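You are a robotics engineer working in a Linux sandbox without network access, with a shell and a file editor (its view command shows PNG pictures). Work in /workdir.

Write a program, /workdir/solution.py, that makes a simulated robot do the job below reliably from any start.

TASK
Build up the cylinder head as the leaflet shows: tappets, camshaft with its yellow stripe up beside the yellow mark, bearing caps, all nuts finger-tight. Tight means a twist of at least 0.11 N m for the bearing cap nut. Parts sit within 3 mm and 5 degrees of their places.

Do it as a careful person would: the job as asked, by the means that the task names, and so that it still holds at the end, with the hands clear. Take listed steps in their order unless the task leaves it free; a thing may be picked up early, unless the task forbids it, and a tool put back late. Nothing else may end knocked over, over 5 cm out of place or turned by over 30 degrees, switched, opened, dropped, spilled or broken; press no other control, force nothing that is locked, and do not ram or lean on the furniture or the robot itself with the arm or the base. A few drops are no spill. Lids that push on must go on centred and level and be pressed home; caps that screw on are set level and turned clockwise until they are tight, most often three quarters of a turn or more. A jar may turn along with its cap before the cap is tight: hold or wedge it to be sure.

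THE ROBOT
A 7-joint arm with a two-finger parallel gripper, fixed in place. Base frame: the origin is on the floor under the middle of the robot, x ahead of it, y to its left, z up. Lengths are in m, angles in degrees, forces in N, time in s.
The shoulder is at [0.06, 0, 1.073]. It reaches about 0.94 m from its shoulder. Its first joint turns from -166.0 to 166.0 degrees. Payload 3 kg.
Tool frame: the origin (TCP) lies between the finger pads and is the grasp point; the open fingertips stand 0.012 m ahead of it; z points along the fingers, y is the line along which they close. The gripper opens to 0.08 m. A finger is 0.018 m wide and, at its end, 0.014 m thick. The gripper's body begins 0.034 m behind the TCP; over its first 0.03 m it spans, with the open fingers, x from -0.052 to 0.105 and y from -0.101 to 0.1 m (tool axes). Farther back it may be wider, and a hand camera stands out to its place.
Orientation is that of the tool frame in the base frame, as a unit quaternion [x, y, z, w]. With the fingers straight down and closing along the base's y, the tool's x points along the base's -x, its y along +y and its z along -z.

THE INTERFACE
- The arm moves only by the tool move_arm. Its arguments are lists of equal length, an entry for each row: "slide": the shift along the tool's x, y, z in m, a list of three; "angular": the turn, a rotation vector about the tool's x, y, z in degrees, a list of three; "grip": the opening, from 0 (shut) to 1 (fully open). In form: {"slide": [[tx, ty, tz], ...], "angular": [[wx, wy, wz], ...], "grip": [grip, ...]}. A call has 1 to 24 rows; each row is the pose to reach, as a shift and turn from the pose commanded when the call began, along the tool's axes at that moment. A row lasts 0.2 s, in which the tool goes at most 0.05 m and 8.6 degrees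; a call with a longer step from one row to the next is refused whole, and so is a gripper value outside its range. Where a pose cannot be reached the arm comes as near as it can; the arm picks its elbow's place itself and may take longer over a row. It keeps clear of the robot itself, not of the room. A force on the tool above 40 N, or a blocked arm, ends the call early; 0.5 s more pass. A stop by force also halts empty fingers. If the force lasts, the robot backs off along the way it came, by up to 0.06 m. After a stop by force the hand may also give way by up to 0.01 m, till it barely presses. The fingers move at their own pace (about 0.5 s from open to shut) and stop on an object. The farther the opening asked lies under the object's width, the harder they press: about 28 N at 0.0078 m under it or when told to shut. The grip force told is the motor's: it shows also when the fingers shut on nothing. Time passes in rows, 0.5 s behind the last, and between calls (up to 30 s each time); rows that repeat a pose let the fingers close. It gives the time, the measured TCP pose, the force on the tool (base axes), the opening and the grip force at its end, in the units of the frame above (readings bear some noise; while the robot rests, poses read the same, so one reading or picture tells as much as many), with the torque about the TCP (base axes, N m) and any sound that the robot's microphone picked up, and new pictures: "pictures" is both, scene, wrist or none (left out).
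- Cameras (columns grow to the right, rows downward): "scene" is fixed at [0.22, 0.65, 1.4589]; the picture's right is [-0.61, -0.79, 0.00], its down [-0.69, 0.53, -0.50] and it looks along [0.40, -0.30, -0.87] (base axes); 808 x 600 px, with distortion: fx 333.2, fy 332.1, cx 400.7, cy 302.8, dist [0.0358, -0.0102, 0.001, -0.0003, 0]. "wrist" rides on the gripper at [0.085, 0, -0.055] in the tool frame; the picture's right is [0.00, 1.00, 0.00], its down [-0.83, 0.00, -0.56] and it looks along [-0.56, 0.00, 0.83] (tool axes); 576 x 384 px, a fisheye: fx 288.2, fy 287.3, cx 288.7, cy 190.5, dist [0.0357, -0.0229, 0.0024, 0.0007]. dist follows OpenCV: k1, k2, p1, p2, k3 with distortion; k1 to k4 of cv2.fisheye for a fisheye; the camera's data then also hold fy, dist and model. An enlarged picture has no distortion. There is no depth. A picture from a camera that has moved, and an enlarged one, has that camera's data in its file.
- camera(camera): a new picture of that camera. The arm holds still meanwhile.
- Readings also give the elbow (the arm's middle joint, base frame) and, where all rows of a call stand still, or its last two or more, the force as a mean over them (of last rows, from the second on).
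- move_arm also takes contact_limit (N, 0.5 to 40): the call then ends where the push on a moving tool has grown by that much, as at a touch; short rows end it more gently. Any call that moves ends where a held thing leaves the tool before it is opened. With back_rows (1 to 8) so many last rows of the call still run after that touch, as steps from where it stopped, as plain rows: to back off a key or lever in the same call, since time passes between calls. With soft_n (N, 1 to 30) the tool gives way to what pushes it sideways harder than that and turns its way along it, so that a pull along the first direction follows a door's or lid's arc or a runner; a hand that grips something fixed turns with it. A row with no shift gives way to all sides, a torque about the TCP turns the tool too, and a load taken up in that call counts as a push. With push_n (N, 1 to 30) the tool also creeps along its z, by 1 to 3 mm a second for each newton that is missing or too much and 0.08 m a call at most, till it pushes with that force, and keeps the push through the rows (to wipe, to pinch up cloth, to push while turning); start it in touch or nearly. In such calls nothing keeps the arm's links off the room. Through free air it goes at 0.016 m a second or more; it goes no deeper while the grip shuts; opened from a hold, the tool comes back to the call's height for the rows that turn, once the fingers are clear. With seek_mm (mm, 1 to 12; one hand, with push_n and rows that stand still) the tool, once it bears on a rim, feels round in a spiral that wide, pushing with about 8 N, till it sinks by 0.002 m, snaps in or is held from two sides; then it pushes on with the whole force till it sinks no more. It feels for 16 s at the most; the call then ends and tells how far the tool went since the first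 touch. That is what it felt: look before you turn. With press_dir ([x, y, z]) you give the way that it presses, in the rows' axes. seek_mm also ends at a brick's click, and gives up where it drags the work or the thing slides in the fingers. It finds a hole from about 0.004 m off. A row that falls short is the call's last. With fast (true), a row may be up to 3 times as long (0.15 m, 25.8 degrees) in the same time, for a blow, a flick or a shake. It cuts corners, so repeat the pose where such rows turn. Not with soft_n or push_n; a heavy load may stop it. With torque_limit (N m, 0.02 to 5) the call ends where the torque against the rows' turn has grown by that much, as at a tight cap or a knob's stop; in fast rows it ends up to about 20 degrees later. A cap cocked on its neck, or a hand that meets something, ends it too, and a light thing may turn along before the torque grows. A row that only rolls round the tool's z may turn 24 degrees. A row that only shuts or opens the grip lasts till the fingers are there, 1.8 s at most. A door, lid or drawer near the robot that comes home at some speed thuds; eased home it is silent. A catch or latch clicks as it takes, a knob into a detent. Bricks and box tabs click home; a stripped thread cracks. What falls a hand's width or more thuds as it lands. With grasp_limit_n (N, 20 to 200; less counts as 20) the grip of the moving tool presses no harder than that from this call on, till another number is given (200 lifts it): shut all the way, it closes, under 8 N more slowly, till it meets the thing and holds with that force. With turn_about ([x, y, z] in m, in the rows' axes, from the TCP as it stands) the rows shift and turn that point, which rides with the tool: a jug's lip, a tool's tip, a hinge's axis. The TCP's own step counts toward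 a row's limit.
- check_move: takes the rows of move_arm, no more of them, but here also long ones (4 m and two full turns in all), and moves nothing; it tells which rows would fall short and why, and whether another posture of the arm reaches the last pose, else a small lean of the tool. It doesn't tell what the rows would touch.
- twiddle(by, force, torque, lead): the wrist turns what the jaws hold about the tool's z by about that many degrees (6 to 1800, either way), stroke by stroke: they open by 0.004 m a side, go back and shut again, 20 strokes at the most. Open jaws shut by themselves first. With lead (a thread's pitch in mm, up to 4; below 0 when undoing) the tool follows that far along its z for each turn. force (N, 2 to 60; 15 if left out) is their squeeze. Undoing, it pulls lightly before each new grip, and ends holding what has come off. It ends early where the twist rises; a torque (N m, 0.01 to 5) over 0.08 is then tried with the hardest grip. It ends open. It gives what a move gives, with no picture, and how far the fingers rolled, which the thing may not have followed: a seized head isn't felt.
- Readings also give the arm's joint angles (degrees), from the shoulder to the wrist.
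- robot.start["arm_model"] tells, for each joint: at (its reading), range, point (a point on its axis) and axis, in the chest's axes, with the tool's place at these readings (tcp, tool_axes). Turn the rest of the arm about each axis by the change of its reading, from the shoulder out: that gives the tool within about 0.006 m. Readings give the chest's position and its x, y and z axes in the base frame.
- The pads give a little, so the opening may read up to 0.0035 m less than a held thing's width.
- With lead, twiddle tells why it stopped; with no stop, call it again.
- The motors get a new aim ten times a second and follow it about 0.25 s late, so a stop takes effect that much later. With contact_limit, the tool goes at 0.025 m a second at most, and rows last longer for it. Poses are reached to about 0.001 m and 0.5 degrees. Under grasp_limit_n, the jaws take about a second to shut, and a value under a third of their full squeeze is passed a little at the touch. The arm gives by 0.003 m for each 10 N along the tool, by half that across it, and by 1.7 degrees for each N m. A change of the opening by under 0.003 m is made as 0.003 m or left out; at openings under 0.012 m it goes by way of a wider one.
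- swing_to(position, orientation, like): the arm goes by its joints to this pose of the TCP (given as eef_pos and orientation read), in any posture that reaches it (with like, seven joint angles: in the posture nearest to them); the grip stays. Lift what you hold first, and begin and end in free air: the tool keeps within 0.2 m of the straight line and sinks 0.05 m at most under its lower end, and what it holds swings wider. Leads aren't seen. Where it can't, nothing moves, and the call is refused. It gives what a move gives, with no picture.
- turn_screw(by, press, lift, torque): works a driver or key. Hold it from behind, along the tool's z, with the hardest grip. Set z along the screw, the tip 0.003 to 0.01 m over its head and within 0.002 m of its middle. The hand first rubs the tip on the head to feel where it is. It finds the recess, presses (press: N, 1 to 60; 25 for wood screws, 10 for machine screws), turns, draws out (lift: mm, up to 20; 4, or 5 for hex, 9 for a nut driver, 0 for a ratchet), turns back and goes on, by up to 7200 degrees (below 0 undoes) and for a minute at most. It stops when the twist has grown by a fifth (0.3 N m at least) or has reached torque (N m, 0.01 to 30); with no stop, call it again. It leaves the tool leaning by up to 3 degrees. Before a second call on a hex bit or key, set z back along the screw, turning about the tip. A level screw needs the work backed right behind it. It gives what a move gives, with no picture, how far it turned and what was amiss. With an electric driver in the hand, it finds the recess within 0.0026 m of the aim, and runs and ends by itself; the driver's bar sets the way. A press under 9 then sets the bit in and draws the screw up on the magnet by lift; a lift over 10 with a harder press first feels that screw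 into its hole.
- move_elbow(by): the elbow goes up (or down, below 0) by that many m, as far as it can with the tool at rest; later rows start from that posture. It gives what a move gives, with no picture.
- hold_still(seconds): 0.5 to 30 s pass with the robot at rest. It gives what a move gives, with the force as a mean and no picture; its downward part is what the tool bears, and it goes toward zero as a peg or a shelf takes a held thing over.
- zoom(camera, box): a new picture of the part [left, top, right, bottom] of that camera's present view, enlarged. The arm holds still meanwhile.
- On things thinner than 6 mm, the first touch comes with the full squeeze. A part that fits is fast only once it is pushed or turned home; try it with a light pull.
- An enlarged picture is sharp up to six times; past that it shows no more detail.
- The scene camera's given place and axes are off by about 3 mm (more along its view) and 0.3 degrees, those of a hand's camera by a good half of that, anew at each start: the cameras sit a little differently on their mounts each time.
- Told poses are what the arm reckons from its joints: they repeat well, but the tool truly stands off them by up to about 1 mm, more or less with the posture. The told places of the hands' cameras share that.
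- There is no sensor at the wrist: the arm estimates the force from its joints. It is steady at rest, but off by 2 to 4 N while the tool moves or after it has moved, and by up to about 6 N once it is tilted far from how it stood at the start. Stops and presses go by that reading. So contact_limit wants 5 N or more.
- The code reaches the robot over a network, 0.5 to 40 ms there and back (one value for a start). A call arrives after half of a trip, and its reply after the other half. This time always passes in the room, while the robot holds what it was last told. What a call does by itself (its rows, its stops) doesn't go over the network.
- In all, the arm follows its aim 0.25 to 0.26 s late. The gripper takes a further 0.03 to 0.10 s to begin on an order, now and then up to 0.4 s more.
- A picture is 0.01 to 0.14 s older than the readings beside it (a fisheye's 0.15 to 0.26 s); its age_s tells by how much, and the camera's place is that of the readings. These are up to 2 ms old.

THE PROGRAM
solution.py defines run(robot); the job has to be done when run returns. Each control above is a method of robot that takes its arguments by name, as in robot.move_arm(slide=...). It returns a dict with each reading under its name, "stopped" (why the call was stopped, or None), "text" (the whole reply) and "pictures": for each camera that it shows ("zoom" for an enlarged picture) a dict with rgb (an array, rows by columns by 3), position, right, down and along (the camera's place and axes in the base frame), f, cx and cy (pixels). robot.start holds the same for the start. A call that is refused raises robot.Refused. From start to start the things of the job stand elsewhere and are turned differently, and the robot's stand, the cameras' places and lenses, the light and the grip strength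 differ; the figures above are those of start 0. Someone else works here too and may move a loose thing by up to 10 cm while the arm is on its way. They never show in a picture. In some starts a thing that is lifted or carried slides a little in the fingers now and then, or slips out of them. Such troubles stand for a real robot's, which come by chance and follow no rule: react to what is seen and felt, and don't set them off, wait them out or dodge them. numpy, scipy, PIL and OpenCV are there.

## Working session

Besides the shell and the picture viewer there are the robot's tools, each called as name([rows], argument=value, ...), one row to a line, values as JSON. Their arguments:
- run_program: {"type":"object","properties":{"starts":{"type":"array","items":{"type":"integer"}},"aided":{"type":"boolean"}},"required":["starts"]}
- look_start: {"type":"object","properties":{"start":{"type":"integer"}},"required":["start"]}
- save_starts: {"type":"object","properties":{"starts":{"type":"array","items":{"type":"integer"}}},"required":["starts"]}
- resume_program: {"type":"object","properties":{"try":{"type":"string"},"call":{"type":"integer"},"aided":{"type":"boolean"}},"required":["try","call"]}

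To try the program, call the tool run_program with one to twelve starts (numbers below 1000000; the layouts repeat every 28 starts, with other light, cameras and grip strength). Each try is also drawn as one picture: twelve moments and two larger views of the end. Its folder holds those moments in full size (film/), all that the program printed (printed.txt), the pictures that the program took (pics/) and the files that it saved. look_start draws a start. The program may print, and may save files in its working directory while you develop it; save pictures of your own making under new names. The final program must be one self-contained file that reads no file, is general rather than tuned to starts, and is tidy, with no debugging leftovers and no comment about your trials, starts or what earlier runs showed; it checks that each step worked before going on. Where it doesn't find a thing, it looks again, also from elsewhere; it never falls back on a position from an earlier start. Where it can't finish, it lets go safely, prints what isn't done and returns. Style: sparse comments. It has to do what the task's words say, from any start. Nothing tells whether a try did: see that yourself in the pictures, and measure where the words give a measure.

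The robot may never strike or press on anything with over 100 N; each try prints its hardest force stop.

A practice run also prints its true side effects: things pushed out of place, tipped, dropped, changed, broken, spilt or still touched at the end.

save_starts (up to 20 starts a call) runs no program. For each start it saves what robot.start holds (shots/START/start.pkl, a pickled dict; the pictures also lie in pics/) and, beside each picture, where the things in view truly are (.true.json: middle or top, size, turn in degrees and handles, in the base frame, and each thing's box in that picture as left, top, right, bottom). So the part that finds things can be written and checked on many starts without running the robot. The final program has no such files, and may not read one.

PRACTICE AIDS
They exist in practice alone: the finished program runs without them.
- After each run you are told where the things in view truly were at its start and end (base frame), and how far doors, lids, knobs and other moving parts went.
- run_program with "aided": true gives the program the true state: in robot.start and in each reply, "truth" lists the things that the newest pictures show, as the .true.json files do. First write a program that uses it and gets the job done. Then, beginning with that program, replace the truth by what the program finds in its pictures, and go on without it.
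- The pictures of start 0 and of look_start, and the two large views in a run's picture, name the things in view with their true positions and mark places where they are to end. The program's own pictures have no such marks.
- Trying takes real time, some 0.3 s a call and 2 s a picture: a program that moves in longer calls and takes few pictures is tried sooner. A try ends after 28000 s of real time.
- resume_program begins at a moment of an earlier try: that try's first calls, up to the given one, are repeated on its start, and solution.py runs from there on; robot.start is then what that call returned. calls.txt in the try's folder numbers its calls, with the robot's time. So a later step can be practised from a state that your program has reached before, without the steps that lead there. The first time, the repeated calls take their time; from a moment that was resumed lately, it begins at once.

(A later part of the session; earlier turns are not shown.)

View /workdir/v/a.png

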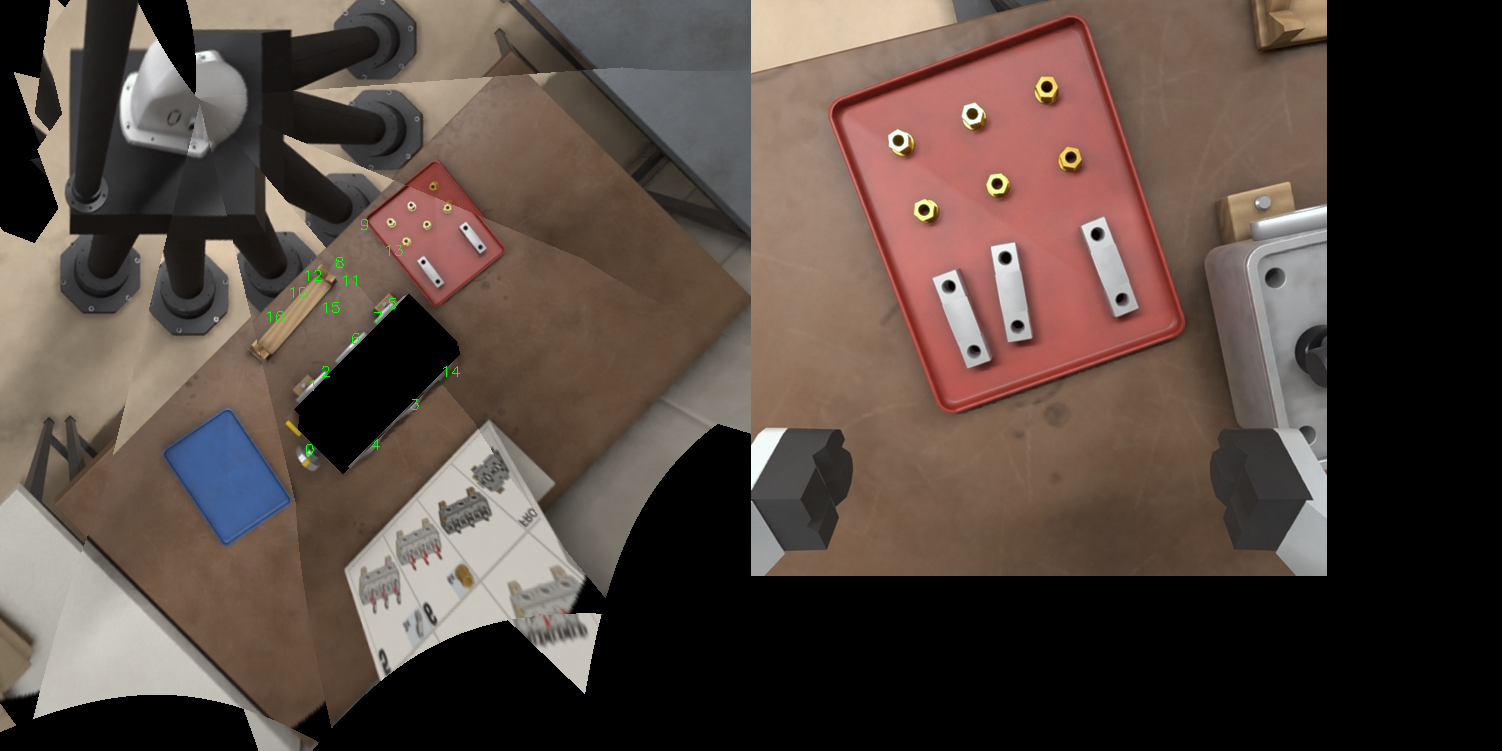

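```bash
cd /workdir && ls && wc -l src/* && cat src/a_base.py src/b_shapes.py
```

```text
__pycache__
ba.py
ba2.py
dl.py
drop.py
ed.py
ev.sh
fit0.pkl
grid.py
lg.sh
lib.py
meas.py
meas2.py
mk.py
mont.py
noscrew.py
pics
runs
sh.py
shots
solution.py
src
src_v1
src_v2
st_.py
start0
stop.py
t1.py
t10.py
t11.py
t12.py
t13.py
t14.py
t15.py
t16.py
t17.py
t2.py
t3.py
t4.py
t5.py
t6.py
t7.py
t8.py
t9.py
v
x1.py
x2.py
xb2.py
xbase.py
  281 src/a_base.py
  153 src/b_shapes.py
  202 src/c_vision.py
  154 src/d_parts.py
  236 src/e_bench.py
  364 src/f_job.py
  124 src/z_dev.py
 1514 total
"""Builds up the cylinder head: tappets, camshaft, bearing caps and nuts."""
import contextlib
import functools
import itertools

import cv2
import numpy as np
from scipy.ndimage import gaussian_filter1d
from scipy.spatial.transform import Rotation

MM = 0.001
UP = np.array([0.0, 0.0, 1.0])
SHOULDER = np.array([0.06, 0.0, 1.073])


class Mishap(Exception):
    """A step went wrong and may be tried again."""


class Slipped(Mishap):
    def __init__(self, kind):
        super().__init__(f'a {kind.name} slipped out of the fingers')
        self.kind = kind


class Unfinished(Exception):
    pass


def rot(axis, degrees):
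    return cv2.Rodrigues(np.eye(3)['xyz'.index(axis)] * np.radians(degrees))[0]


def unit(v):
    v = np.asarray(v, float)
    return v / (np.linalg.norm(v, axis=-1, keepdims=True) + 1e-12)


def angle_between(a, b):
    return np.degrees(np.arccos(np.clip(a @ b, -1, 1)))


def turn_onto(a, b):
    """The shortest turn that takes one direction to another."""
    return cv2.Rodrigues(unit(np.cross(a, b)) * np.radians(angle_between(a, b)))[0]


def wrap(angle, period=360.0):
    return (angle + period / 2) % period - period / 2


def heading(v):
    return np.degrees(np.arctan2(v[1], v[0]))


def azimuth(p):
    return heading(p - SHOULDER)


def apart(a, b):
    return np.linalg.norm((np.asarray(a) - b)[..., :2], axis=-1)


def polar(angle, radius, z):
    return np.r_[SHOULDER[:2], z] + rot('z', angle)[:, 0] * radius


def down(yaw, tilt=0.0, lean=0.0):
    """Fingers down, the camera behind them as seen along yaw; tilt raises the camera's side."""
    return rot('z', yaw) @ np.diag([-1.0, 1.0, -1.0]) @ rot('y', tilt) @ rot('x', lean)


def twist(tool):
    """The tool's yaw against the way from the shoulder, within the range of the last joint."""
    return 47 + wrap(heading([tool.R[1, 1], -tool.R[0, 1]]) - azimuth(tool.p) - 47)


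def stretch(tool):
    """How far the wrist is from the shoulder."""
    v = tool.local(SHOULDER) + 0.2067 * UP
    return np.hypot(v[2], np.hypot(v[0], v[1]) - 0.088)


def reachable(tool):
    return 0.235 < stretch(tool) < 0.714 and apart(tool.p, SHOULDER) > 0.3 and -98 < twist(tool) < 202


class Frame:
    def __init__(self, p, R):
        self.p, self.R = np.array(p, float), np.array(R, float)

    def at(self, *x):
        return self.world(np.array(x, float) * MM)

    def world(self, x):
        return x @ self.R.T + self.p

    def local(self, x):
        return (x - self.p) @ self.R

    def moved(self, step):
        """Shifted (m) and turned (rad) along its own axes."""
        return Frame(self.world(step[:3]), self.R @ Rotation.from_rotvec(step[3:]).as_matrix())

    def raised(self, height):
        return Frame(self.p + UP * height, self.R)

    def turned(self, degrees):
        return Frame(self.p, rot('z', degrees) @ self.R)

    def flipped(self):
        return Frame(self.p, self.R @ rot('x', 180))

    def __matmul__(self, other):
        return Frame(self.world(other.p), self.R @ other.R)

    @property
    def inv(self):
        return Frame(-self.p @ self.R, self.R.T)

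    @property
    def yaw(self):
        return heading(self.R[:, 0])

    @property
    def tilt(self):
        return angle_between(self.R[:, 2], UP)


class View:
    """A picture with its camera, corrected by the arm's calibration; screens hide parts of it."""

    def __init__(self, picture, arm=None, screens=()):
        self.picture = picture
        self.rgb = (picture['rgb'] * (arm.white if arm else 1)).astype(np.float32)
        self.screens = list(screens)
        self.f = np.array([picture['f'], picture.get('fy', picture['f'])])
        self.centre = np.array([picture['cx'], picture['cy']])
        self.fisheye = picture['dist'] if picture.get('model') == 'fisheye' else None
        u, _, v = np.linalg.svd(np.array([picture['right'], picture['down'], picture['along']]).T)
        self.told = Frame(picture['position'], u @ v)
        self.eye = self.told.moved(arm.mount) if arm else self.told

    def project(self, x, eye=None):
        c = (eye or self.eye).local(x)
        if self.fisheye is None:
            return c[..., :2] / np.maximum(c[..., 2:], 1e-6) * self.f + self.centre
        r = np.linalg.norm(c[..., :2], axis=-1, keepdims=True) + 1e-12
        t = np.arctan2(r, c[..., 2:])
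        bend = 1 + sum(k * t ** (2 * i + 2) for i, k in enumerate(self.fisheye))
        return c[..., :2] / r * t * bend * self.f + self.centre

    def inside(self, uv):
        return ((uv > 1) & (uv < np.array(self.rgb.shape[1::-1]) - 2)).all(-1)

    def sample(self, x):
        uv = self.project(x).astype(np.float32)
        seen = self.inside(uv)
        for shape, place in self.screens:
            seen[seen] = ~shape.hides(place.local(x[seen]), place.local(self.eye.p))
        return cv2.remap(self.rgb, uv[..., 0], uv[..., 1], cv2.INTER_LINEAR), seen


class Arm:
    def __init__(self, robot):
        self.robot = robot
        self.reply = robot.start
        self.aim = self.pose
        self.opening = min(0.08, self.reply['width'])
        self.held = None
        self.mount = np.zeros(6)
        self.white = np.ones(3)
        self.lens = robot.camera(camera='wrist')['pictures']['wrist']
        self.camera = self.pose.inv @ View(self.lens).told

    @property
    def pose(self):
        return Frame(self.reply['eef_pos'], Rotation.from_quat(self.reply['orientation']).as_matrix())

    @property
    def width(self):
        return self.reply['width']

    def follow(self, path, **options):
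        """Runs through the poses; tells whether the last one was reached."""
        for i in range(0, len(path), 24):
            rows = [self.aim.inv @ f for f in path[i:i + 24]]
            self.reply = self.robot.move_arm(
                slide=[r.p.tolist() for r in rows],
                angular=[Rotation.from_matrix(r.R).as_rotvec(degrees=True).tolist() for r in rows],
                grip=[self.opening / 0.08] * len(rows), **options)
            short = self.reply['stopped'] or 'out of reach' in self.reply['text']
            self.aim = self.pose if short or 'push_n' in options else path[i:i + 24][-1]
            if self.held and (self.width < self.held.kind.least - 3 * MM or 'left the' in str(self.reply['stopped'])):
                lost, self.held = self.held, None
                raise Slipped(lost.kind)
            if short:
                return False
        return True

    @staticmethod
    def leg(a, b, step=0.04, swing=False):
        """Poses from a to b, straight or (swing) round the shoulder."""
        yaws = [azimuth(f.p) + twist(f) for f in (a, b)]
        level = rot('z', -yaws[0]) @ a.R
        tip = Rotation.from_matrix(level.T @ rot('z', -yaws[1]) @ b.R).as_rotvec()
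        ends = np.array([[azimuth(f.p), apart(f.p, SHOULDER), f.p[2]] for f in (a, b)])
        arc = np.radians(abs(ends[1, 0] - ends[0, 0])) * ends[:, 1].max()
        length = np.hypot(arc, np.linalg.norm(ends[1, 1:] - ends[0, 1:])) if swing else np.linalg.norm(b.p - a.p)
        turn = np.hypot(yaws[1] - yaws[0], np.degrees(np.linalg.norm(tip)))
        n = int(max(1, np.ceil(length / step), np.ceil(turn / max(4, 200 * step))))
        return [Frame(polar(*(ends[0] + (ends[1] - ends[0]) * t)) if swing else a.p + (b.p - a.p) * t,
                      rot('z', yaws[0] + (yaws[1] - yaws[0]) * t) @ level @ Rotation.from_rotvec(tip * t).as_matrix())
                for t in np.arange(1, n + 1) / n]

    def route(self, goal, height):
        """Up to the height, across and down."""
        over = [Frame(np.r_[f.p[:2], max(f.p[2], height)], f.R) for f in (self.aim, goal)]
        path = self.leg(self.aim, over[0]) + self.leg(*over, swing=True) + self.leg(over[1], goal)
        path = [Frame(f.p + unit(SHOULDER - f.p) * max(0, stretch(f) - 0.714), f.R) for f in path]
        return [f for a, b in zip([self.aim] + path, path) for f in self.leg(a, b, 0.042)]

    def glide(self, path):
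        """Moves through free air and settles."""
        if not self.follow(path + path[-1:] * 2):
            raise Mishap('the arm was stopped on its way')
        # Sag and drift are taken into the aim, so that the next move ends where it should.
        drift = self.aim.inv @ self.pose
        self.aim = self.aim.moved(0.6 * np.r_[drift.p, Rotation.from_matrix(drift.R).as_rotvec()])

    def go(self, goal, step=0.04):
        self.glide(self.leg(self.aim, goal, step))

    def spin(self, goal):
        """Rolls the wrist to the goal, in the long rows that a plain roll allows."""
        start, turn = self.aim, twist(goal) - twist(self.aim)
        n = int(abs(turn) / 23) + 1
        path = [start.moved(np.r_[0, 0, 0, 0, 0, -np.radians(turn) * t]) for t in np.arange(1, n + 1) / n]
        self.follow([Frame(start.p + (goal.p - start.p) * (i + 1) / n, f.R) for i, f in enumerate(path)] + [goal])

    def touch(self, goal, limit=6.0, step=0.002):
        """Moves slowly till the goal or a touch; returns how far above the goal it ended."""
        self.follow(self.leg(self.aim, goal, step) + [goal], contact_limit=limit)
        return self.pose.p[2] - goal.p[2]

    def feel(self, goal):
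        """Rests the fingertips on what lies on the way down to the goal; returns their height."""
        self.touch(goal, 5)
        self.follow([self.aim] * 6, push_n=5)
        return self.pose.at(0, 0, 12)[2]

    def seek(self, force=8.0, span=3.0):
        """Feels round for an opening; tells whether one was found."""
        return not self.follow([self.aim] * 3, push_n=force, seek_mm=span, press_dir=(-UP @ self.aim.R).tolist())

    def grip(self, opening):
        self.opening = opening
        return self.follow([self.aim] * 3)

    def release(self, opening):
        self.held = None
        self.grip(opening)

    def viewpoint(self, target, distance, yaw, tilt):
        """The pose that looks at the target, tilted less where the arm can't reach otherwise."""
        poses = [Frame(target - R @ self.camera.world(UP * distance), R) for R in (down(yaw, t) for t in range(tilt, -21, -4))]
        return next((f for f in poses if reachable(f) and stretch(f) < 0.69), poses[-1])

    def look(self, target=None, half=0.0):
        """A wrist picture, enlarged round the target if one is given."""
        if target is None:
            picture = self.robot.camera(camera='wrist')['pictures']['wrist']
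        else:
            wide, eye = View(self.lens), self.pose @ self.camera
            h = np.clip(wide.f[0] * np.arctan2(half, np.linalg.norm(target - eye.p)), 44, 190)
            u, v = np.clip(wide.project(target, eye), h, np.array([575, 383]) - h)
            box = [int(u - h), int(v - h), int(u + h), int(v + h)]
            picture = self.robot.zoom(camera='wrist', box=box)['pictures']['zoom']
        # The camera's place is taken from the tool's, so that what is seen agrees with how the arm moves.
        picture = dict(picture, position=self.pose.world(self.camera.p))
        return View(picture, self, [(finger_shape(self.width), self.pose)])
class Shape:
    """Edges to match in pictures, and convex solids that hide edges. Given in mm, kept in m."""

    def __init__(self, spacing=2.0):
        self.spacing = spacing
        self.points, self.tangents = np.zeros((0, 3)), np.zeros((0, 3))
        self.barrels, self.solids = [], []

    def line(self, *corners):
        for a, b in zip(np.array(corners[:-1], float), np.array(corners[1:], float)):
            n = max(1, round(np.linalg.norm(b - a) / self.spacing))
            self.points = np.r_[self.points, (a + np.outer((np.arange(n) + 0.5) / n, b - a)) * MM]
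            self.tangents = np.r_[self.tangents, np.tile(unit(b - a), (n, 1))]

    @staticmethod
    def spokes(axis, angles):
        u = np.array([0.0, 1.0, 0.0])
        return np.outer(np.cos(angles), u) + np.outer(np.sin(angles), np.cross(axis, u))

    def circle(self, centre, radius, axis=UP, share=1.0):
        n = max(12, round(2 * np.pi * radius * share / self.spacing))
        spokes = self.spokes(axis, (np.arange(n) + 0.5) / n * 2 * np.pi * share)
        self.points = np.r_[self.points, (np.array(centre) + radius * spokes) * MM]
        self.tangents = np.r_[self.tangents, np.cross(axis, spokes)]

    def solid(self, normals, corners):
        self.solids.append((normals, ((normals * corners).sum(1) - 0.15) * MM))

    def box(self, low, high):
        self.solid(np.r_[-np.eye(3), np.eye(3)], np.array([low] * 3 + [high] * 3))

    def barrel(self, a, b, radius, ends=True, sides=True, faces=24):
        a, b = np.array(a, float), np.array(b, float)
        axis = unit(b - a)
        spokes = self.spokes(axis, np.arange(faces) / faces * 2 * np.pi)
        self.solid(np.r_[spokes, [-axis, axis]], np.r_[a + radius * spokes, [a, b]])
        if ends:
            self.circle(a, radius, axis)
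            self.circle(b, radius, axis)
        if sides:
            n = max(1, round(np.linalg.norm(b - a) / self.spacing))
            self.barrels.append(((a + np.outer((np.arange(n) + 0.5) / n, b - a)) * MM, axis, radius * MM))

    def hides(self, points, eye):
        hidden = np.zeros(len(points), bool)
        for normals, offsets in self.solids:
            room, rate = offsets - points @ normals.T, (eye - points) @ normals.T + 1e-12
            enter = np.where(rate < 0, room / rate, 0).max(1)
            hidden |= np.maximum(enter, 0) < np.where(rate > 0, room / rate, 1).min(1)
        return hidden

    def edges(self, frame, eye, screens=()):
        """Points and directions of the edges seen from the eye, in the shape's own frame."""
        local = frame.local(eye)
        points, tangents = [self.points], [self.tangents]
        for spine, axis, radius in self.barrels:
            out = local - spine[0] - axis * ((local - spine[0]) @ axis)
            c = min(1.0, radius / np.linalg.norm(out))
            for side in (-1, 1):
                points.append(spine + radius * (c * unit(out) + side * np.sqrt(1 - c * c) * np.cross(axis, unit(out))))
                tangents.append(np.tile(axis, (len(spine), 1)))
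        points, tangents = np.concatenate(points), np.concatenate(tangents)
        hidden = self.hides(points, local)
        for shape, place in screens:
            hidden |= shape.hides(place.local(frame.world(points)), place.local(eye))
        return points[~hidden], tangents[~hidden]


BORES = {'large tappet': (-129, -29, 71), 'small tappet': (-71, 29, 129)}
SADDLES = (0, -100, 100)
LOBES = (-129, -71, -29, 29, 71, 129)
BOLT_HOLES = [(x, y) for x in (-146, -50, 50, 146) for y in (-46, 46)]
BENCH = 0.74  # usual bench height: only aims the first look
DECK = 0.0845
STUD = 53.5
TRAY = 0.004
HOVER = 0.045
PITCH = 0.00125


def head_shape():
    s = Shape(2.5)
    for x, y, radius in [(x, 0, 16.7) for x in BORES['large tappet']] + [(x, 0, 14.2) for x in BORES['small tappet']]:
        s.circle((x, y, 0), radius)
    for x, y in BOLT_HOLES:
        s.circle((x, y, 0), 5.4)
    s.box((-164, -68, -85), (164, 68, 0))
    for x in SADDLES:
        s.box((x - 10, -35, 0), (x + 10, 35, 25))
        for y in (-24, 24):
            s.box((x - 5, y - 5, 25), (x + 5, y + 5, 56))
    return s


def tappet_shape(radius):
    s = Shape()
    s.barrel((0, 0, -11.8), (0, 0, 12.5), radius)
    return s


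def cap_shape():
    s = Shape()
    x, y, arch = 8.7, 33.6, 12.3
    s.box((-x, -y, -10), (x, y, 9.7))
    s.line((-x, -y, 9.7), (x, -y, 9.7), (x, y, 9.7), (-x, y, 9.7), (-x, -y, 9.7))
    for side in (-1, 1):
        s.line(*[(a * x, b * side, -10) for a, b in ((-1, arch), (-1, y), (1, y), (1, arch), (-1, arch))])
        s.circle((x * side, 0, -10), arch, np.array([1.0, 0, 0]), 0.5)
        for end in (-1, 1):
            s.line((x * side, y * end, -10), (x * side, y * end, 9.7))
            s.circle((0, 24 * side, 10 * end), 5)
    return s


def nut_shape():
    s = Shape(1.0)
    s.barrel((0, 0, -5.5), (0, 0, -4), 8, sides=False)
    s.barrel((0, 0, -4), (0, 0, 5.5), 6.5, ends=False, sides=False, faces=6)
    corners = [rot('z', a)[:, 0] * 7.5 for a in range(0, 361, 60)]
    s.line(*[c + UP * 5.5 for c in corners])
    for c in corners[:6]:
        s.line(c - UP * 4, c + UP * 5.5)
    for z in (-5.5, 5.5):
        s.circle((0, 0, z), 4.1)
    return s


def camshaft_shape():
    s = Shape(2.5)
    for a, b, radius in [(-178.5, -168.5, 22), (-114, -111, 15.5), (-89, -86, 15.5), (-11, 11, 12), (89, 111, 12)]:
        s.barrel((a, 0, 0), (b, 0, 0), radius)
    s.barrel((-161, 0, 0), (146.5, 0, 0), 10, ends=False)
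    s.barrel((-168.5, 0, 0), (-161, 0, 0), 13, ends=False, sides=False)
    s.barrel((-111, 0, 0), (-89, 0, 0), 12, ends=False, sides=False)
    for x in LOBES:
        s.barrel((x - 6, 0, 0), (x + 6, 0, 0), 21, ends=False, sides=False)
        for face in (-6, 6):
            s.circle((x + face * 1.02, 0, 0), 10.1, np.array([1.0, 0, 0]))
    return s


def finger_shape(width):
    s = Shape()
    w = width / MM / 2
    for side in (-1, 1):
        for inner, outer, z0, z1 in [(0, 19, -10, 13), (8, 34, -34, -8)]:
            ys = sorted([side * (w + inner), side * (w + outer)])
            s.box((-11, ys[0], z0), (11, ys[1], z1))
    s.box((-52, -110, -90), (35, 110, -32))
    return s


HEAD, CAMSHAFT = head_shape(), camshaft_shape()
```

```bash
cd /workdir && cat src/c_vision.py src/d_parts.py
```

```text
def edge_pixels(view, frame, points, tangents):
    """Where edges fall in the picture, their normals there, and metres per pixel."""
    x = frame.world(points)
    uv = view.project(x)
    along = unit(view.project(x + tangents @ frame.R.T * 1e-4) - uv)
    return uv, along[:, ::-1] * [-1, 1], np.linalg.norm(x - view.eye.p, axis=1) / view.f[0]


def find_edges(view, uv, normals, span):
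    """Offset and strength of the best colour step within span pixels along each normal."""
    blur = max(1.0, span / 6)
    image = cv2.GaussianBlur(view.rgb, (0, 0), blur)
    offsets = np.linspace(-1.3 * span, 1.3 * span, 27)
    at = (uv[:, None] + normals[:, None] * offsets[:, None]).astype(np.float32)
    profile = cv2.remap(image, at[..., 0], at[..., 1], cv2.INTER_LINEAR, borderMode=cv2.BORDER_REPLICATE)
    step = offsets[1] - offsets[0]
    slope = np.linalg.norm(gaussian_filter1d(profile, 1.0, axis=1, order=1), axis=2) * blur / step
    a, b, c = slope[:, :-2], slope[:, 1:-1], slope[:, 2:]
    merit = np.where((b >= a) & (b > c), b * np.exp(-0.5 * (offsets[1:-1] / span) ** 2), 0)
    pick = np.arange(len(uv)), merit.argmax(1)
    shift = np.clip((a - c)[pick] / (2 * (a - 2 * b + c)[pick] - 1e-9), -0.5, 0.5)
    return offsets[1:-1][pick[1]] + shift * step, np.clip((b[pick] - 1.5) / 3, 0, 1) * (merit[pick] > 0)


def fit(shape, start, views, sigma, spans=(2.5, 1.5, 0.8, 0.5, 0.5), axes=np.eye(3), screens=(), mount=False):
    """Moves the shape onto the edges in the views; returns its frame and the share of edges found.

    sigma is how far it may be from start: mm along and degrees about the axes. With mount, the
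    camera's seat on the hand is fitted as well.
    """
    sigma = np.r_[sigma, [2, 2, 4, 0.3, 0.3, 0.3] if mount else []] * np.tile([MM] * 3 + [np.pi / 180] * 3, 1 + mount)

    def place(x):
        step = x * sigma
        frame = Frame(start.p + axes @ step[:3], Rotation.from_rotvec(axes @ step[3:6]).as_matrix() @ start.R)
        return frame, [v.told.moved(step[6:]) if mount else v.eye for v in views]

    x, share = np.zeros(len(sigma)), 0.0
    for span in spans:
        frame, eyes = place(x)
        nudged = [place(x + 0.01 * e) for e in np.eye(len(x))]
        rows = []
        for i, view in enumerate(views):
            view.eye = eyes[i]
            points, tangents = shape.edges(frame, view.eye.p, list(screens) + view.screens)
            uv, normals, scale = edge_pixels(view, frame, points, tangents)
            seen = view.inside(uv)
            if seen.sum() < 10:
                continue
            points, uv, normals, scale = points[seen], uv[seen], normals[seen], scale[seen]
            offset, strength = find_edges(view, uv, normals, max(2.0, span * MM / scale.mean()))
            slopes = [((view.project(f.world(points), e[i]) - uv) * normals).sum(1) / 0.01 for f, e in nudged]
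            noise = np.maximum(0.3 * span * MM / scale, 0.5)
            rows.append(np.c_[np.array([offset] + slopes).T / noise[:, None], strength])
        if not rows:
            return start, 0.0
        rows = np.concatenate(rows)
        offset, slopes, strength = rows[:, 0], rows[:, 1:-1], rows[:, -1]
        step = np.zeros(len(x))
        for _ in range(6):
            weight = strength / (1 + (offset - slopes @ step) ** 2) * 30 * len(views) / len(rows)
            step = np.linalg.solve(slopes.T * weight @ slopes + np.eye(len(x)), slopes.T * weight @ offset - x)
        x += step
        share = np.mean(strength * np.exp(-((offset - slopes @ step) / 2) ** 2))
    return place(x)[0], (x[6:] * sigma[6:] if mount else share)


def scan(shape, frames, view, reach, grain, screens=()):
    """Slides the shape level from each frame; returns (score, frame) pairs, the best first."""
    distance = np.linalg.norm(frames[0].p - view.eye.p)
    blur = max(0.8, 0.6 * grain * view.f[0] / distance)
    image = cv2.GaussianBlur(view.rgb, (0, 0), blur)
    gx, gy = (cv2.Sobel(image, cv2.CV_32F, *d, scale=blur / 8) for d in ((1, 0), (0, 1)))
    tensor = np.dstack([(gx * gx).sum(2), (gx * gy).sum(2), (gy * gy).sum(2)])
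    steps = np.arange(-round(reach / grain), round(reach / grain) + 1) * grain
    shifts = np.array([(x, y, 0) for x in steps for y in steps])
    found = []
    for frame in frames:
        points, tangents = shape.edges(frame, view.eye.p, list(screens) + view.screens)
        if len(points) < 20:
            continue
        uv, n, _ = edge_pixels(view, frame, points, tangents)
        at = (uv + (view.project(frame.p + shifts) - view.project(frame.p))[:, None]).astype(np.float32)
        t = cv2.remap(tensor, at[..., 0], at[..., 1], cv2.INTER_LINEAR)
        across = np.abs(t[..., 0] * n[:, 0] ** 2 + 2 * t[..., 1] * n[:, 0] * n[:, 1] + t[..., 2] * n[:, 1] ** 2)
        total = t[..., 0] + t[..., 2] + 1e-6
        scores = ((across / total) ** 3 * np.sqrt(total) / (np.sqrt(total) + 4)).mean(1)
        found.append((scores.max(), Frame(frame.p + shifts[scores.argmax()], frame.R)))
    return sorted(found, key=lambda f: -f[0])


class Plan:
    """The views laid flat on a level plane, seen from above."""

    def __init__(self, views, centre, half, grain):
        self.grain = grain
        steps = np.arange(-round(half / grain), round(half / grain) + 1) * grain
        self.points = centre + np.stack([*np.meshgrid(steps, steps), np.zeros((len(steps),) * 2)], -1)
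        self.rgb = np.zeros(self.points.shape, np.float32)
        nearest = np.full(self.points.shape[:2], np.inf)
        for view in views:
            rgb, seen = view.sample(self.points)
            distance = apart(self.points, view.eye.p)
            take = seen & (distance < nearest)
            self.rgb[take], nearest[take] = rgb[take], distance[take]
        self.seen = np.isfinite(nearest)

    def match(self, image, paint, half, yaws):
        """Best (score, frame) of a pattern; paint gives its values and extent from x and y in mm."""
        n = round(half / self.grain)
        x, y = np.meshgrid(*[np.arange(-n, n + 1) * self.grain / MM] * 2)
        image = cv2.copyMakeBorder(image.astype(np.float32), n, n, n, n, cv2.BORDER_REPLICATE)
        best = (-1.0, None)
        for yaw in yaws:
            c, s = rot('z', yaw)[:2, 0]
            values, extent = paint(c * x + s * y, c * y - s * x)
            extent = extent.astype(np.float32)
            values = cv2.GaussianBlur(values.astype(np.float32), (0, 0), 0.7)
            values = (values - (values * extent).sum() / extent.sum()) * extent
            cross, mean, square = (cv2.matchTemplate(a, b, cv2.TM_CCORR)
                                   for a, b in ((image, values), (image, extent), (image * image, extent)))
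            spread = np.maximum(square - mean ** 2 / extent.sum(), 0) + 0.003 * extent.sum()
            score = cross / np.sqrt(spread * (values ** 2).sum())
            at = np.unravel_index(score.argmax(), score.shape)
            if score[at] > best[0]:
                best = (score[at], Frame(self.points[at], rot('z', yaw)))
        return best


def saturation(rgb):
    return (rgb.max(-1) - rgb.min(-1)) / (rgb.max(-1) + 12)


def yellowness(rgb):
    return (rgb[..., :2].min(-1) - rgb[..., 2]) / (rgb.max(-1) + 12)


def paint_head(x, y):
    values = np.where((abs(x) < 163) & (abs(y) < 66), 1.0, 0.4)
    for hx, hy, radius in [(x, 0, 15) for x in LOBES] + [(x, y, 5) for x, y in BOLT_HOLES]:
        values[np.hypot(x - hx, y - hy) < radius] = 0
    return values, (abs(x) < 172) & (abs(y) < 74)


def paint_camshaft(x, y):
    values = np.where((abs(y) < 10) & (abs(x + 7) < 154), 0.0, 0.4)
    for middle, half, radius in [(x, 6, 15) for x in LOBES] + [(-172, 8, 20), (-100, 14, 13), (0, 11, 12), (100, 11, 12)]:
        values[(abs(x - middle) < half) & (abs(y) < radius)] = 1
    return values, (abs(x + 16) < 170) & (abs(y) < 16)


def paint_leaflet(x, y):
    return (abs(x) < 220) & (y > 0), (abs(x) < 260) & (abs(y) < 25)


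def chroma(rgb):
    return rgb / (rgb.sum(-1, keepdims=True) + 1)


def covers(view, point):
    """Whether the view shows all round the point."""
    return view.sample(point + np.array([[(x, y, 0) for x in (-0.02, 0.02) for y in (-0.02, 0.02)]]))[1].all()


def blobs(plan, kind, region):
    """Points where a patch has the kind's colour and its surroundings have not, the clearest first."""
    mask = (kind.colour(plan.rgb) * plan.seen).astype(np.float32)
    radius = np.sqrt(kind.half[0] * kind.half[1]) / plan.grain
    score = cv2.GaussianBlur(mask, (0, 0), 0.6 * radius) - cv2.GaussianBlur(mask, (0, 0), 1.5 * radius)
    peaks = region & (score > 0.14) & (score == cv2.dilate(score, np.ones((2 * round(1.2 * radius) + 1,) * 2, np.uint8)))
    return plan.points[peaks][np.argsort(-score[peaks])]


def has_colour(kind, frame, view):
    dome = np.array([rot('z', a) @ rot('y', b) @ UP for a in range(0, 360, 30) for b in (35, 55)])
    rgb, seen = view.sample(frame.world(dome[None] @ frame.R * kind.half * 0.9))
    return ((brass(rgb) if kind is NUT else saturation(rgb) < 0.3) * seen).mean() > 0.35


def match_part(kind, guess, view, reach, toppled=True, screens=()):
    """Fits a part that rests near the guess, on the same floor; returns its frame and the share of edges found."""
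    floor = np.r_[guess.p[:2], guess.p[2] - kind.depth(guess)]
    best = (guess, 0.0)
    for i, (rest, period) in enumerate(kind.rests):
        if i and (not toppled or i == 1 and best[1] > 0.8):
            break
        resting = Frame(floor, rest)
        frames = [resting.raised(kind.depth(resting)).turned(a) for a in range(0, period, 10)]
        for _, found in scan(kind.shape, frames, view, reach, 0.001 if kind is NUT else 0.0015, screens)[:1 + (period > 180)]:
            frame, share = fit(kind.shape, found, [view], (2, 2, 0, 0, 0, 8 * (period > 10)), (1.5, 0.8, 0.5, 0.5), screens=screens)
            share = (share - 0.04 * (i > 0)) * has_colour(kind, frame, view)
            best = max(best, (frame, share), key=lambda f: f[1])
    return best


def shows_recess(kind, frame, view):
    """Whether the end of a tappet that faces the camera is the hollow one: its far wall breaks the smooth shading."""
    away = heading(frame.local(view.eye.p)) + 180
    arc = np.array([rot('z', away + a)[:, 0] for a in np.arange(-60, 60.1, 0.5)]) * (kind.half[0] - 2.2 * MM)
    rgb = view.sample(frame.world(arc[:, None] + UP * (kind.half[2] - np.arange(1.5, 3.6, 0.1) * MM)[:, None]))[0]
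    grey = cv2.blur(np.log(rgb.mean(2) + 20), (5, 21))
    return np.percentile(np.ptp(grey, axis=1), 80) > 0.075
TILTS = np.arange(-24, 51, 2)
UPS = np.array([down(0, tilt)[2] for tilt in TILTS])


def silver(rgb):
    return np.clip((0.3 - saturation(rgb)) / 0.12, 0, 1) * np.clip((rgb.max(-1) - 60) / 25, 0, 1)


def black(rgb):
    return np.clip((0.4 - saturation(rgb)) / 0.15, 0, 1) * np.clip((85 - rgb.max(-1)) / 25, 0, 1)


def brass(rgb):
    return np.clip((yellowness(rgb) - 0.22) / 0.12, 0, 1)


class Kind:
    """half is the half size and corner the rounding seen from above (mm); turn is the symmetry."""

    def __init__(self, name, shape, colour, half, corner, turn, tip):
        self.name, self.shape, self.colour, self.turn = name, shape, colour, turn
        self.half, self.corner, self.tip = np.array(half) * MM, corner * MM, tip * MM
        self.least = 13 * MM if turn == 60 else 2 * self.half[0]
        self.size = np.linalg.norm(self.half)
        side = rot('y', 99) @ rot('z', 30) if turn == 60 else rot('y', 90)
        self.rests = [(np.eye(3), turn)] + ([(side, 180)] if turn == 10 else [(side, 360), (rot('y', 180), turn)])

    def depth(self, frame):
        """How far the part reaches below its middle."""
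        up = frame.R[2]
        if self is CAP:
            return abs(up) @ self.half
        top = self.least / 2
        return max(np.hypot(*up[:2]) * radius - up[2] * z for radius, z in ((top, self.half[2]), (self.half[0], -self.half[2])))

    @staticmethod
    def righted(top, up, narrow):
        """The hand's tilt that brings a held part's top nearest to upright, and the angle that is left.

        top and up are given in the tool's axes. A cap held by its narrow sides can't be turned over.
        """
        left = angle_between(UPS, top)
        best = np.argmin(left * (not narrow or left.min() < 15) + 0.2 * angle_between(UPS, up))
        return TILTS[best], left[best]

    def faces(self, frame, closing):
        """The direction in which fingers closing this way would come to hold the part, and its width there."""
        y = closing @ frame.R
        if self is CAP:
            ways = list(zip(np.eye(3), 2 * self.half))
        elif self is NUT and frame.tilt < 30:
            ways = [(rot('z', a)[:, 1], self.least) for a in (0, 60, 120)]
        else:
            ways = [(unit(y * [1, 1, 0]), 2 * self.half[0]), (UP, 2 * self.half[2])]
        axis, width = max(ways, key=lambda way: abs(way[0] @ y))
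        return frame.R @ axis * np.sign(axis @ y), width


LARGE = Kind('large tappet', tappet_shape(16.4), silver, (16.5, 16.5, 13), 16.5, 10, 3)
SMALL = Kind('small tappet', tappet_shape(13.9), black, (14, 14, 13), 14, 10, 3)
CAP = Kind('bearing cap', cap_shape(), silver, (9, 34, 10), 0, 180, 0)
NUT = Kind('nut', nut_shape(), brass, (8, 8, 5.5), 8, 60, -1)
SHAFT = Kind('camshaft', CAMSHAFT, silver, (10, 22, 22), 0, 360, 0)
TAPPETS = (LARGE, SMALL)
COUNTS = {LARGE: 3, SMALL: 3, CAP: 3, NUT: 6}


class Part:
    def __init__(self, kind, frame):
        self.kind, self.frame = kind, frame

    @property
    def blocks(self):
        if self.kind is SHAFT:
            level = Frame(self.frame.p, rot('z', self.frame.yaw))
            spans = [(-179, -161, 22), (-161, 147, 12), (-114, -86, 15.5)] + [(x - 6, x + 6, 22) for x in LOBES]
            return [Block(Frame(self.frame.at((a + b) / 2, 0, 0), level.R @ rot('y', 90)),
                          (-r, -r, (a - b) / 2), (r, r, (b - a) / 2), r * MM) for a, b, r in spans]
        return [Block(self.frame, -self.kind.half / MM, self.kind.half / MM, self.kind.corner)]


class Block:
    """An obstacle: a box in a frame, given in mm, with rounded upright corners."""

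    def __init__(self, frame, low, high, corner=0.0):
        low, high = np.array(low, float), np.array(high, float)
        self.frame = Frame(frame.at(*(low + high) / 2), frame.R)
        self.half, self.corner = (high - low) / 2 * MM - [corner, corner, 0], corner

    def distance(self, points):
        def outside(a, b):
            return np.hypot(np.maximum(a, 0), np.maximum(b, 0)) + np.minimum(np.maximum(a, b), 0)

        q = abs(self.frame.local(points)) - self.half
        return outside(outside(q[..., 0], q[..., 1]) - self.corner, q[..., 2])


def skin(low, high, spacing):
    """Points on the faces of a box given in mm."""
    grid = np.stack(np.meshgrid(*[np.linspace(a, b, int((b - a) / spacing) + 2) for a, b in zip(low, high)]), -1)
    return grid[((grid == low) | (grid == high)).any(-1)] * MM


BODY = np.concatenate([skin((-26, -102, -100), (26, 102, -34), 16), skin((-53, -20, -90), (-26, 20, -40), 16),
                       skin((62, -22, -90), (106, 22, -36), 16), skin((-75, -75, -280), (75, 75, -115), 45)])


@functools.lru_cache
def hand_points(opening):
    w = opening / MM / 2
    finger = np.concatenate([skin((-9, w, -4), (9, w + 15, 12), 7), skin((-10, w + 4, -16), (10, w + 22, -4), 9),
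                             skin((-10, w + 14, -34), (10, w + 32, -16), 9)])
    return np.concatenate([finger, finger * [1, -1, 1], BODY])


def clearance(tool, points, blocks):
    near = [b for b in blocks if b.distance(tool.p) < 0.2]
    return min([0.05] + [b.distance(tool.world(points)).min() for b in near])


class Grasp:
    """A way to take a part with the fingers closing level. It is final if the part can be fitted from it."""

    def __init__(self, part, yaw, tilt, shift=0.0):
        kind, frame, R = part.kind, part.frame, down(yaw, tilt)
        self.part, self.tilt, self.shift = part, tilt, shift
        axis, self.width = kind.faces(frame, R[:, 1])
        self.skew = angle_between(axis, R[:, 1])
        self.opening = min(0.08, self.width + (16 + 0.8 * self.skew * (kind is CAP)) * MM)
        point, lined_up = frame.at(0, shift, 0), turn_onto(axis, R[:, 1])
        self.closed = Frame(point + lined_up @ (frame.p - point), lined_up @ frame.R)
        top = self.closed.R[:, 2] @ R
        self.narrow = kind is CAP and self.width < 0.06
        self.askew = kind.righted(top, R[2], self.narrow)[1]
        self.final = angle_between(top, -UP) < 7 and not self.narrow
        if self.final:
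            self.tool = Frame(point - R[:, 2] * (kind.tip + 12 * MM), R)
        else:
            pad = R @ [-4 * MM * np.clip(tilt / 20, -1, 1), 0, 6 * MM]
            lowest = R[2, 2] * 12 * MM - abs(R[2, 0]) * 9 * MM
            tip = max(kind.tip - 8 * MM, 3.5 * MM - kind.depth(frame))
            self.tool = Frame(point + [-pad[0], -pad[1], tip - lowest], R)
        self.poised = self.tool.raised(kind.depth(frame) + 0.012)


def grasps(part):
    kind = part.kind
    level = min(part.frame.R.T, key=lambda axis: round(abs(axis[2]), 2))
    for yaw in heading(level) + np.arange(0, 360, 10):
        for tilt in (0, 10, -10, 20, -20, 30, 40):
            grasp = Grasp(part, yaw, tilt)
            if grasp.skew < (25 if grasp.narrow or kind is NUT else 8 if kind is CAP else 15):
                yield grasp
                yield from (Grasp(part, yaw, tilt, shift) for shift in (-18, 18) if grasp.narrow)
```

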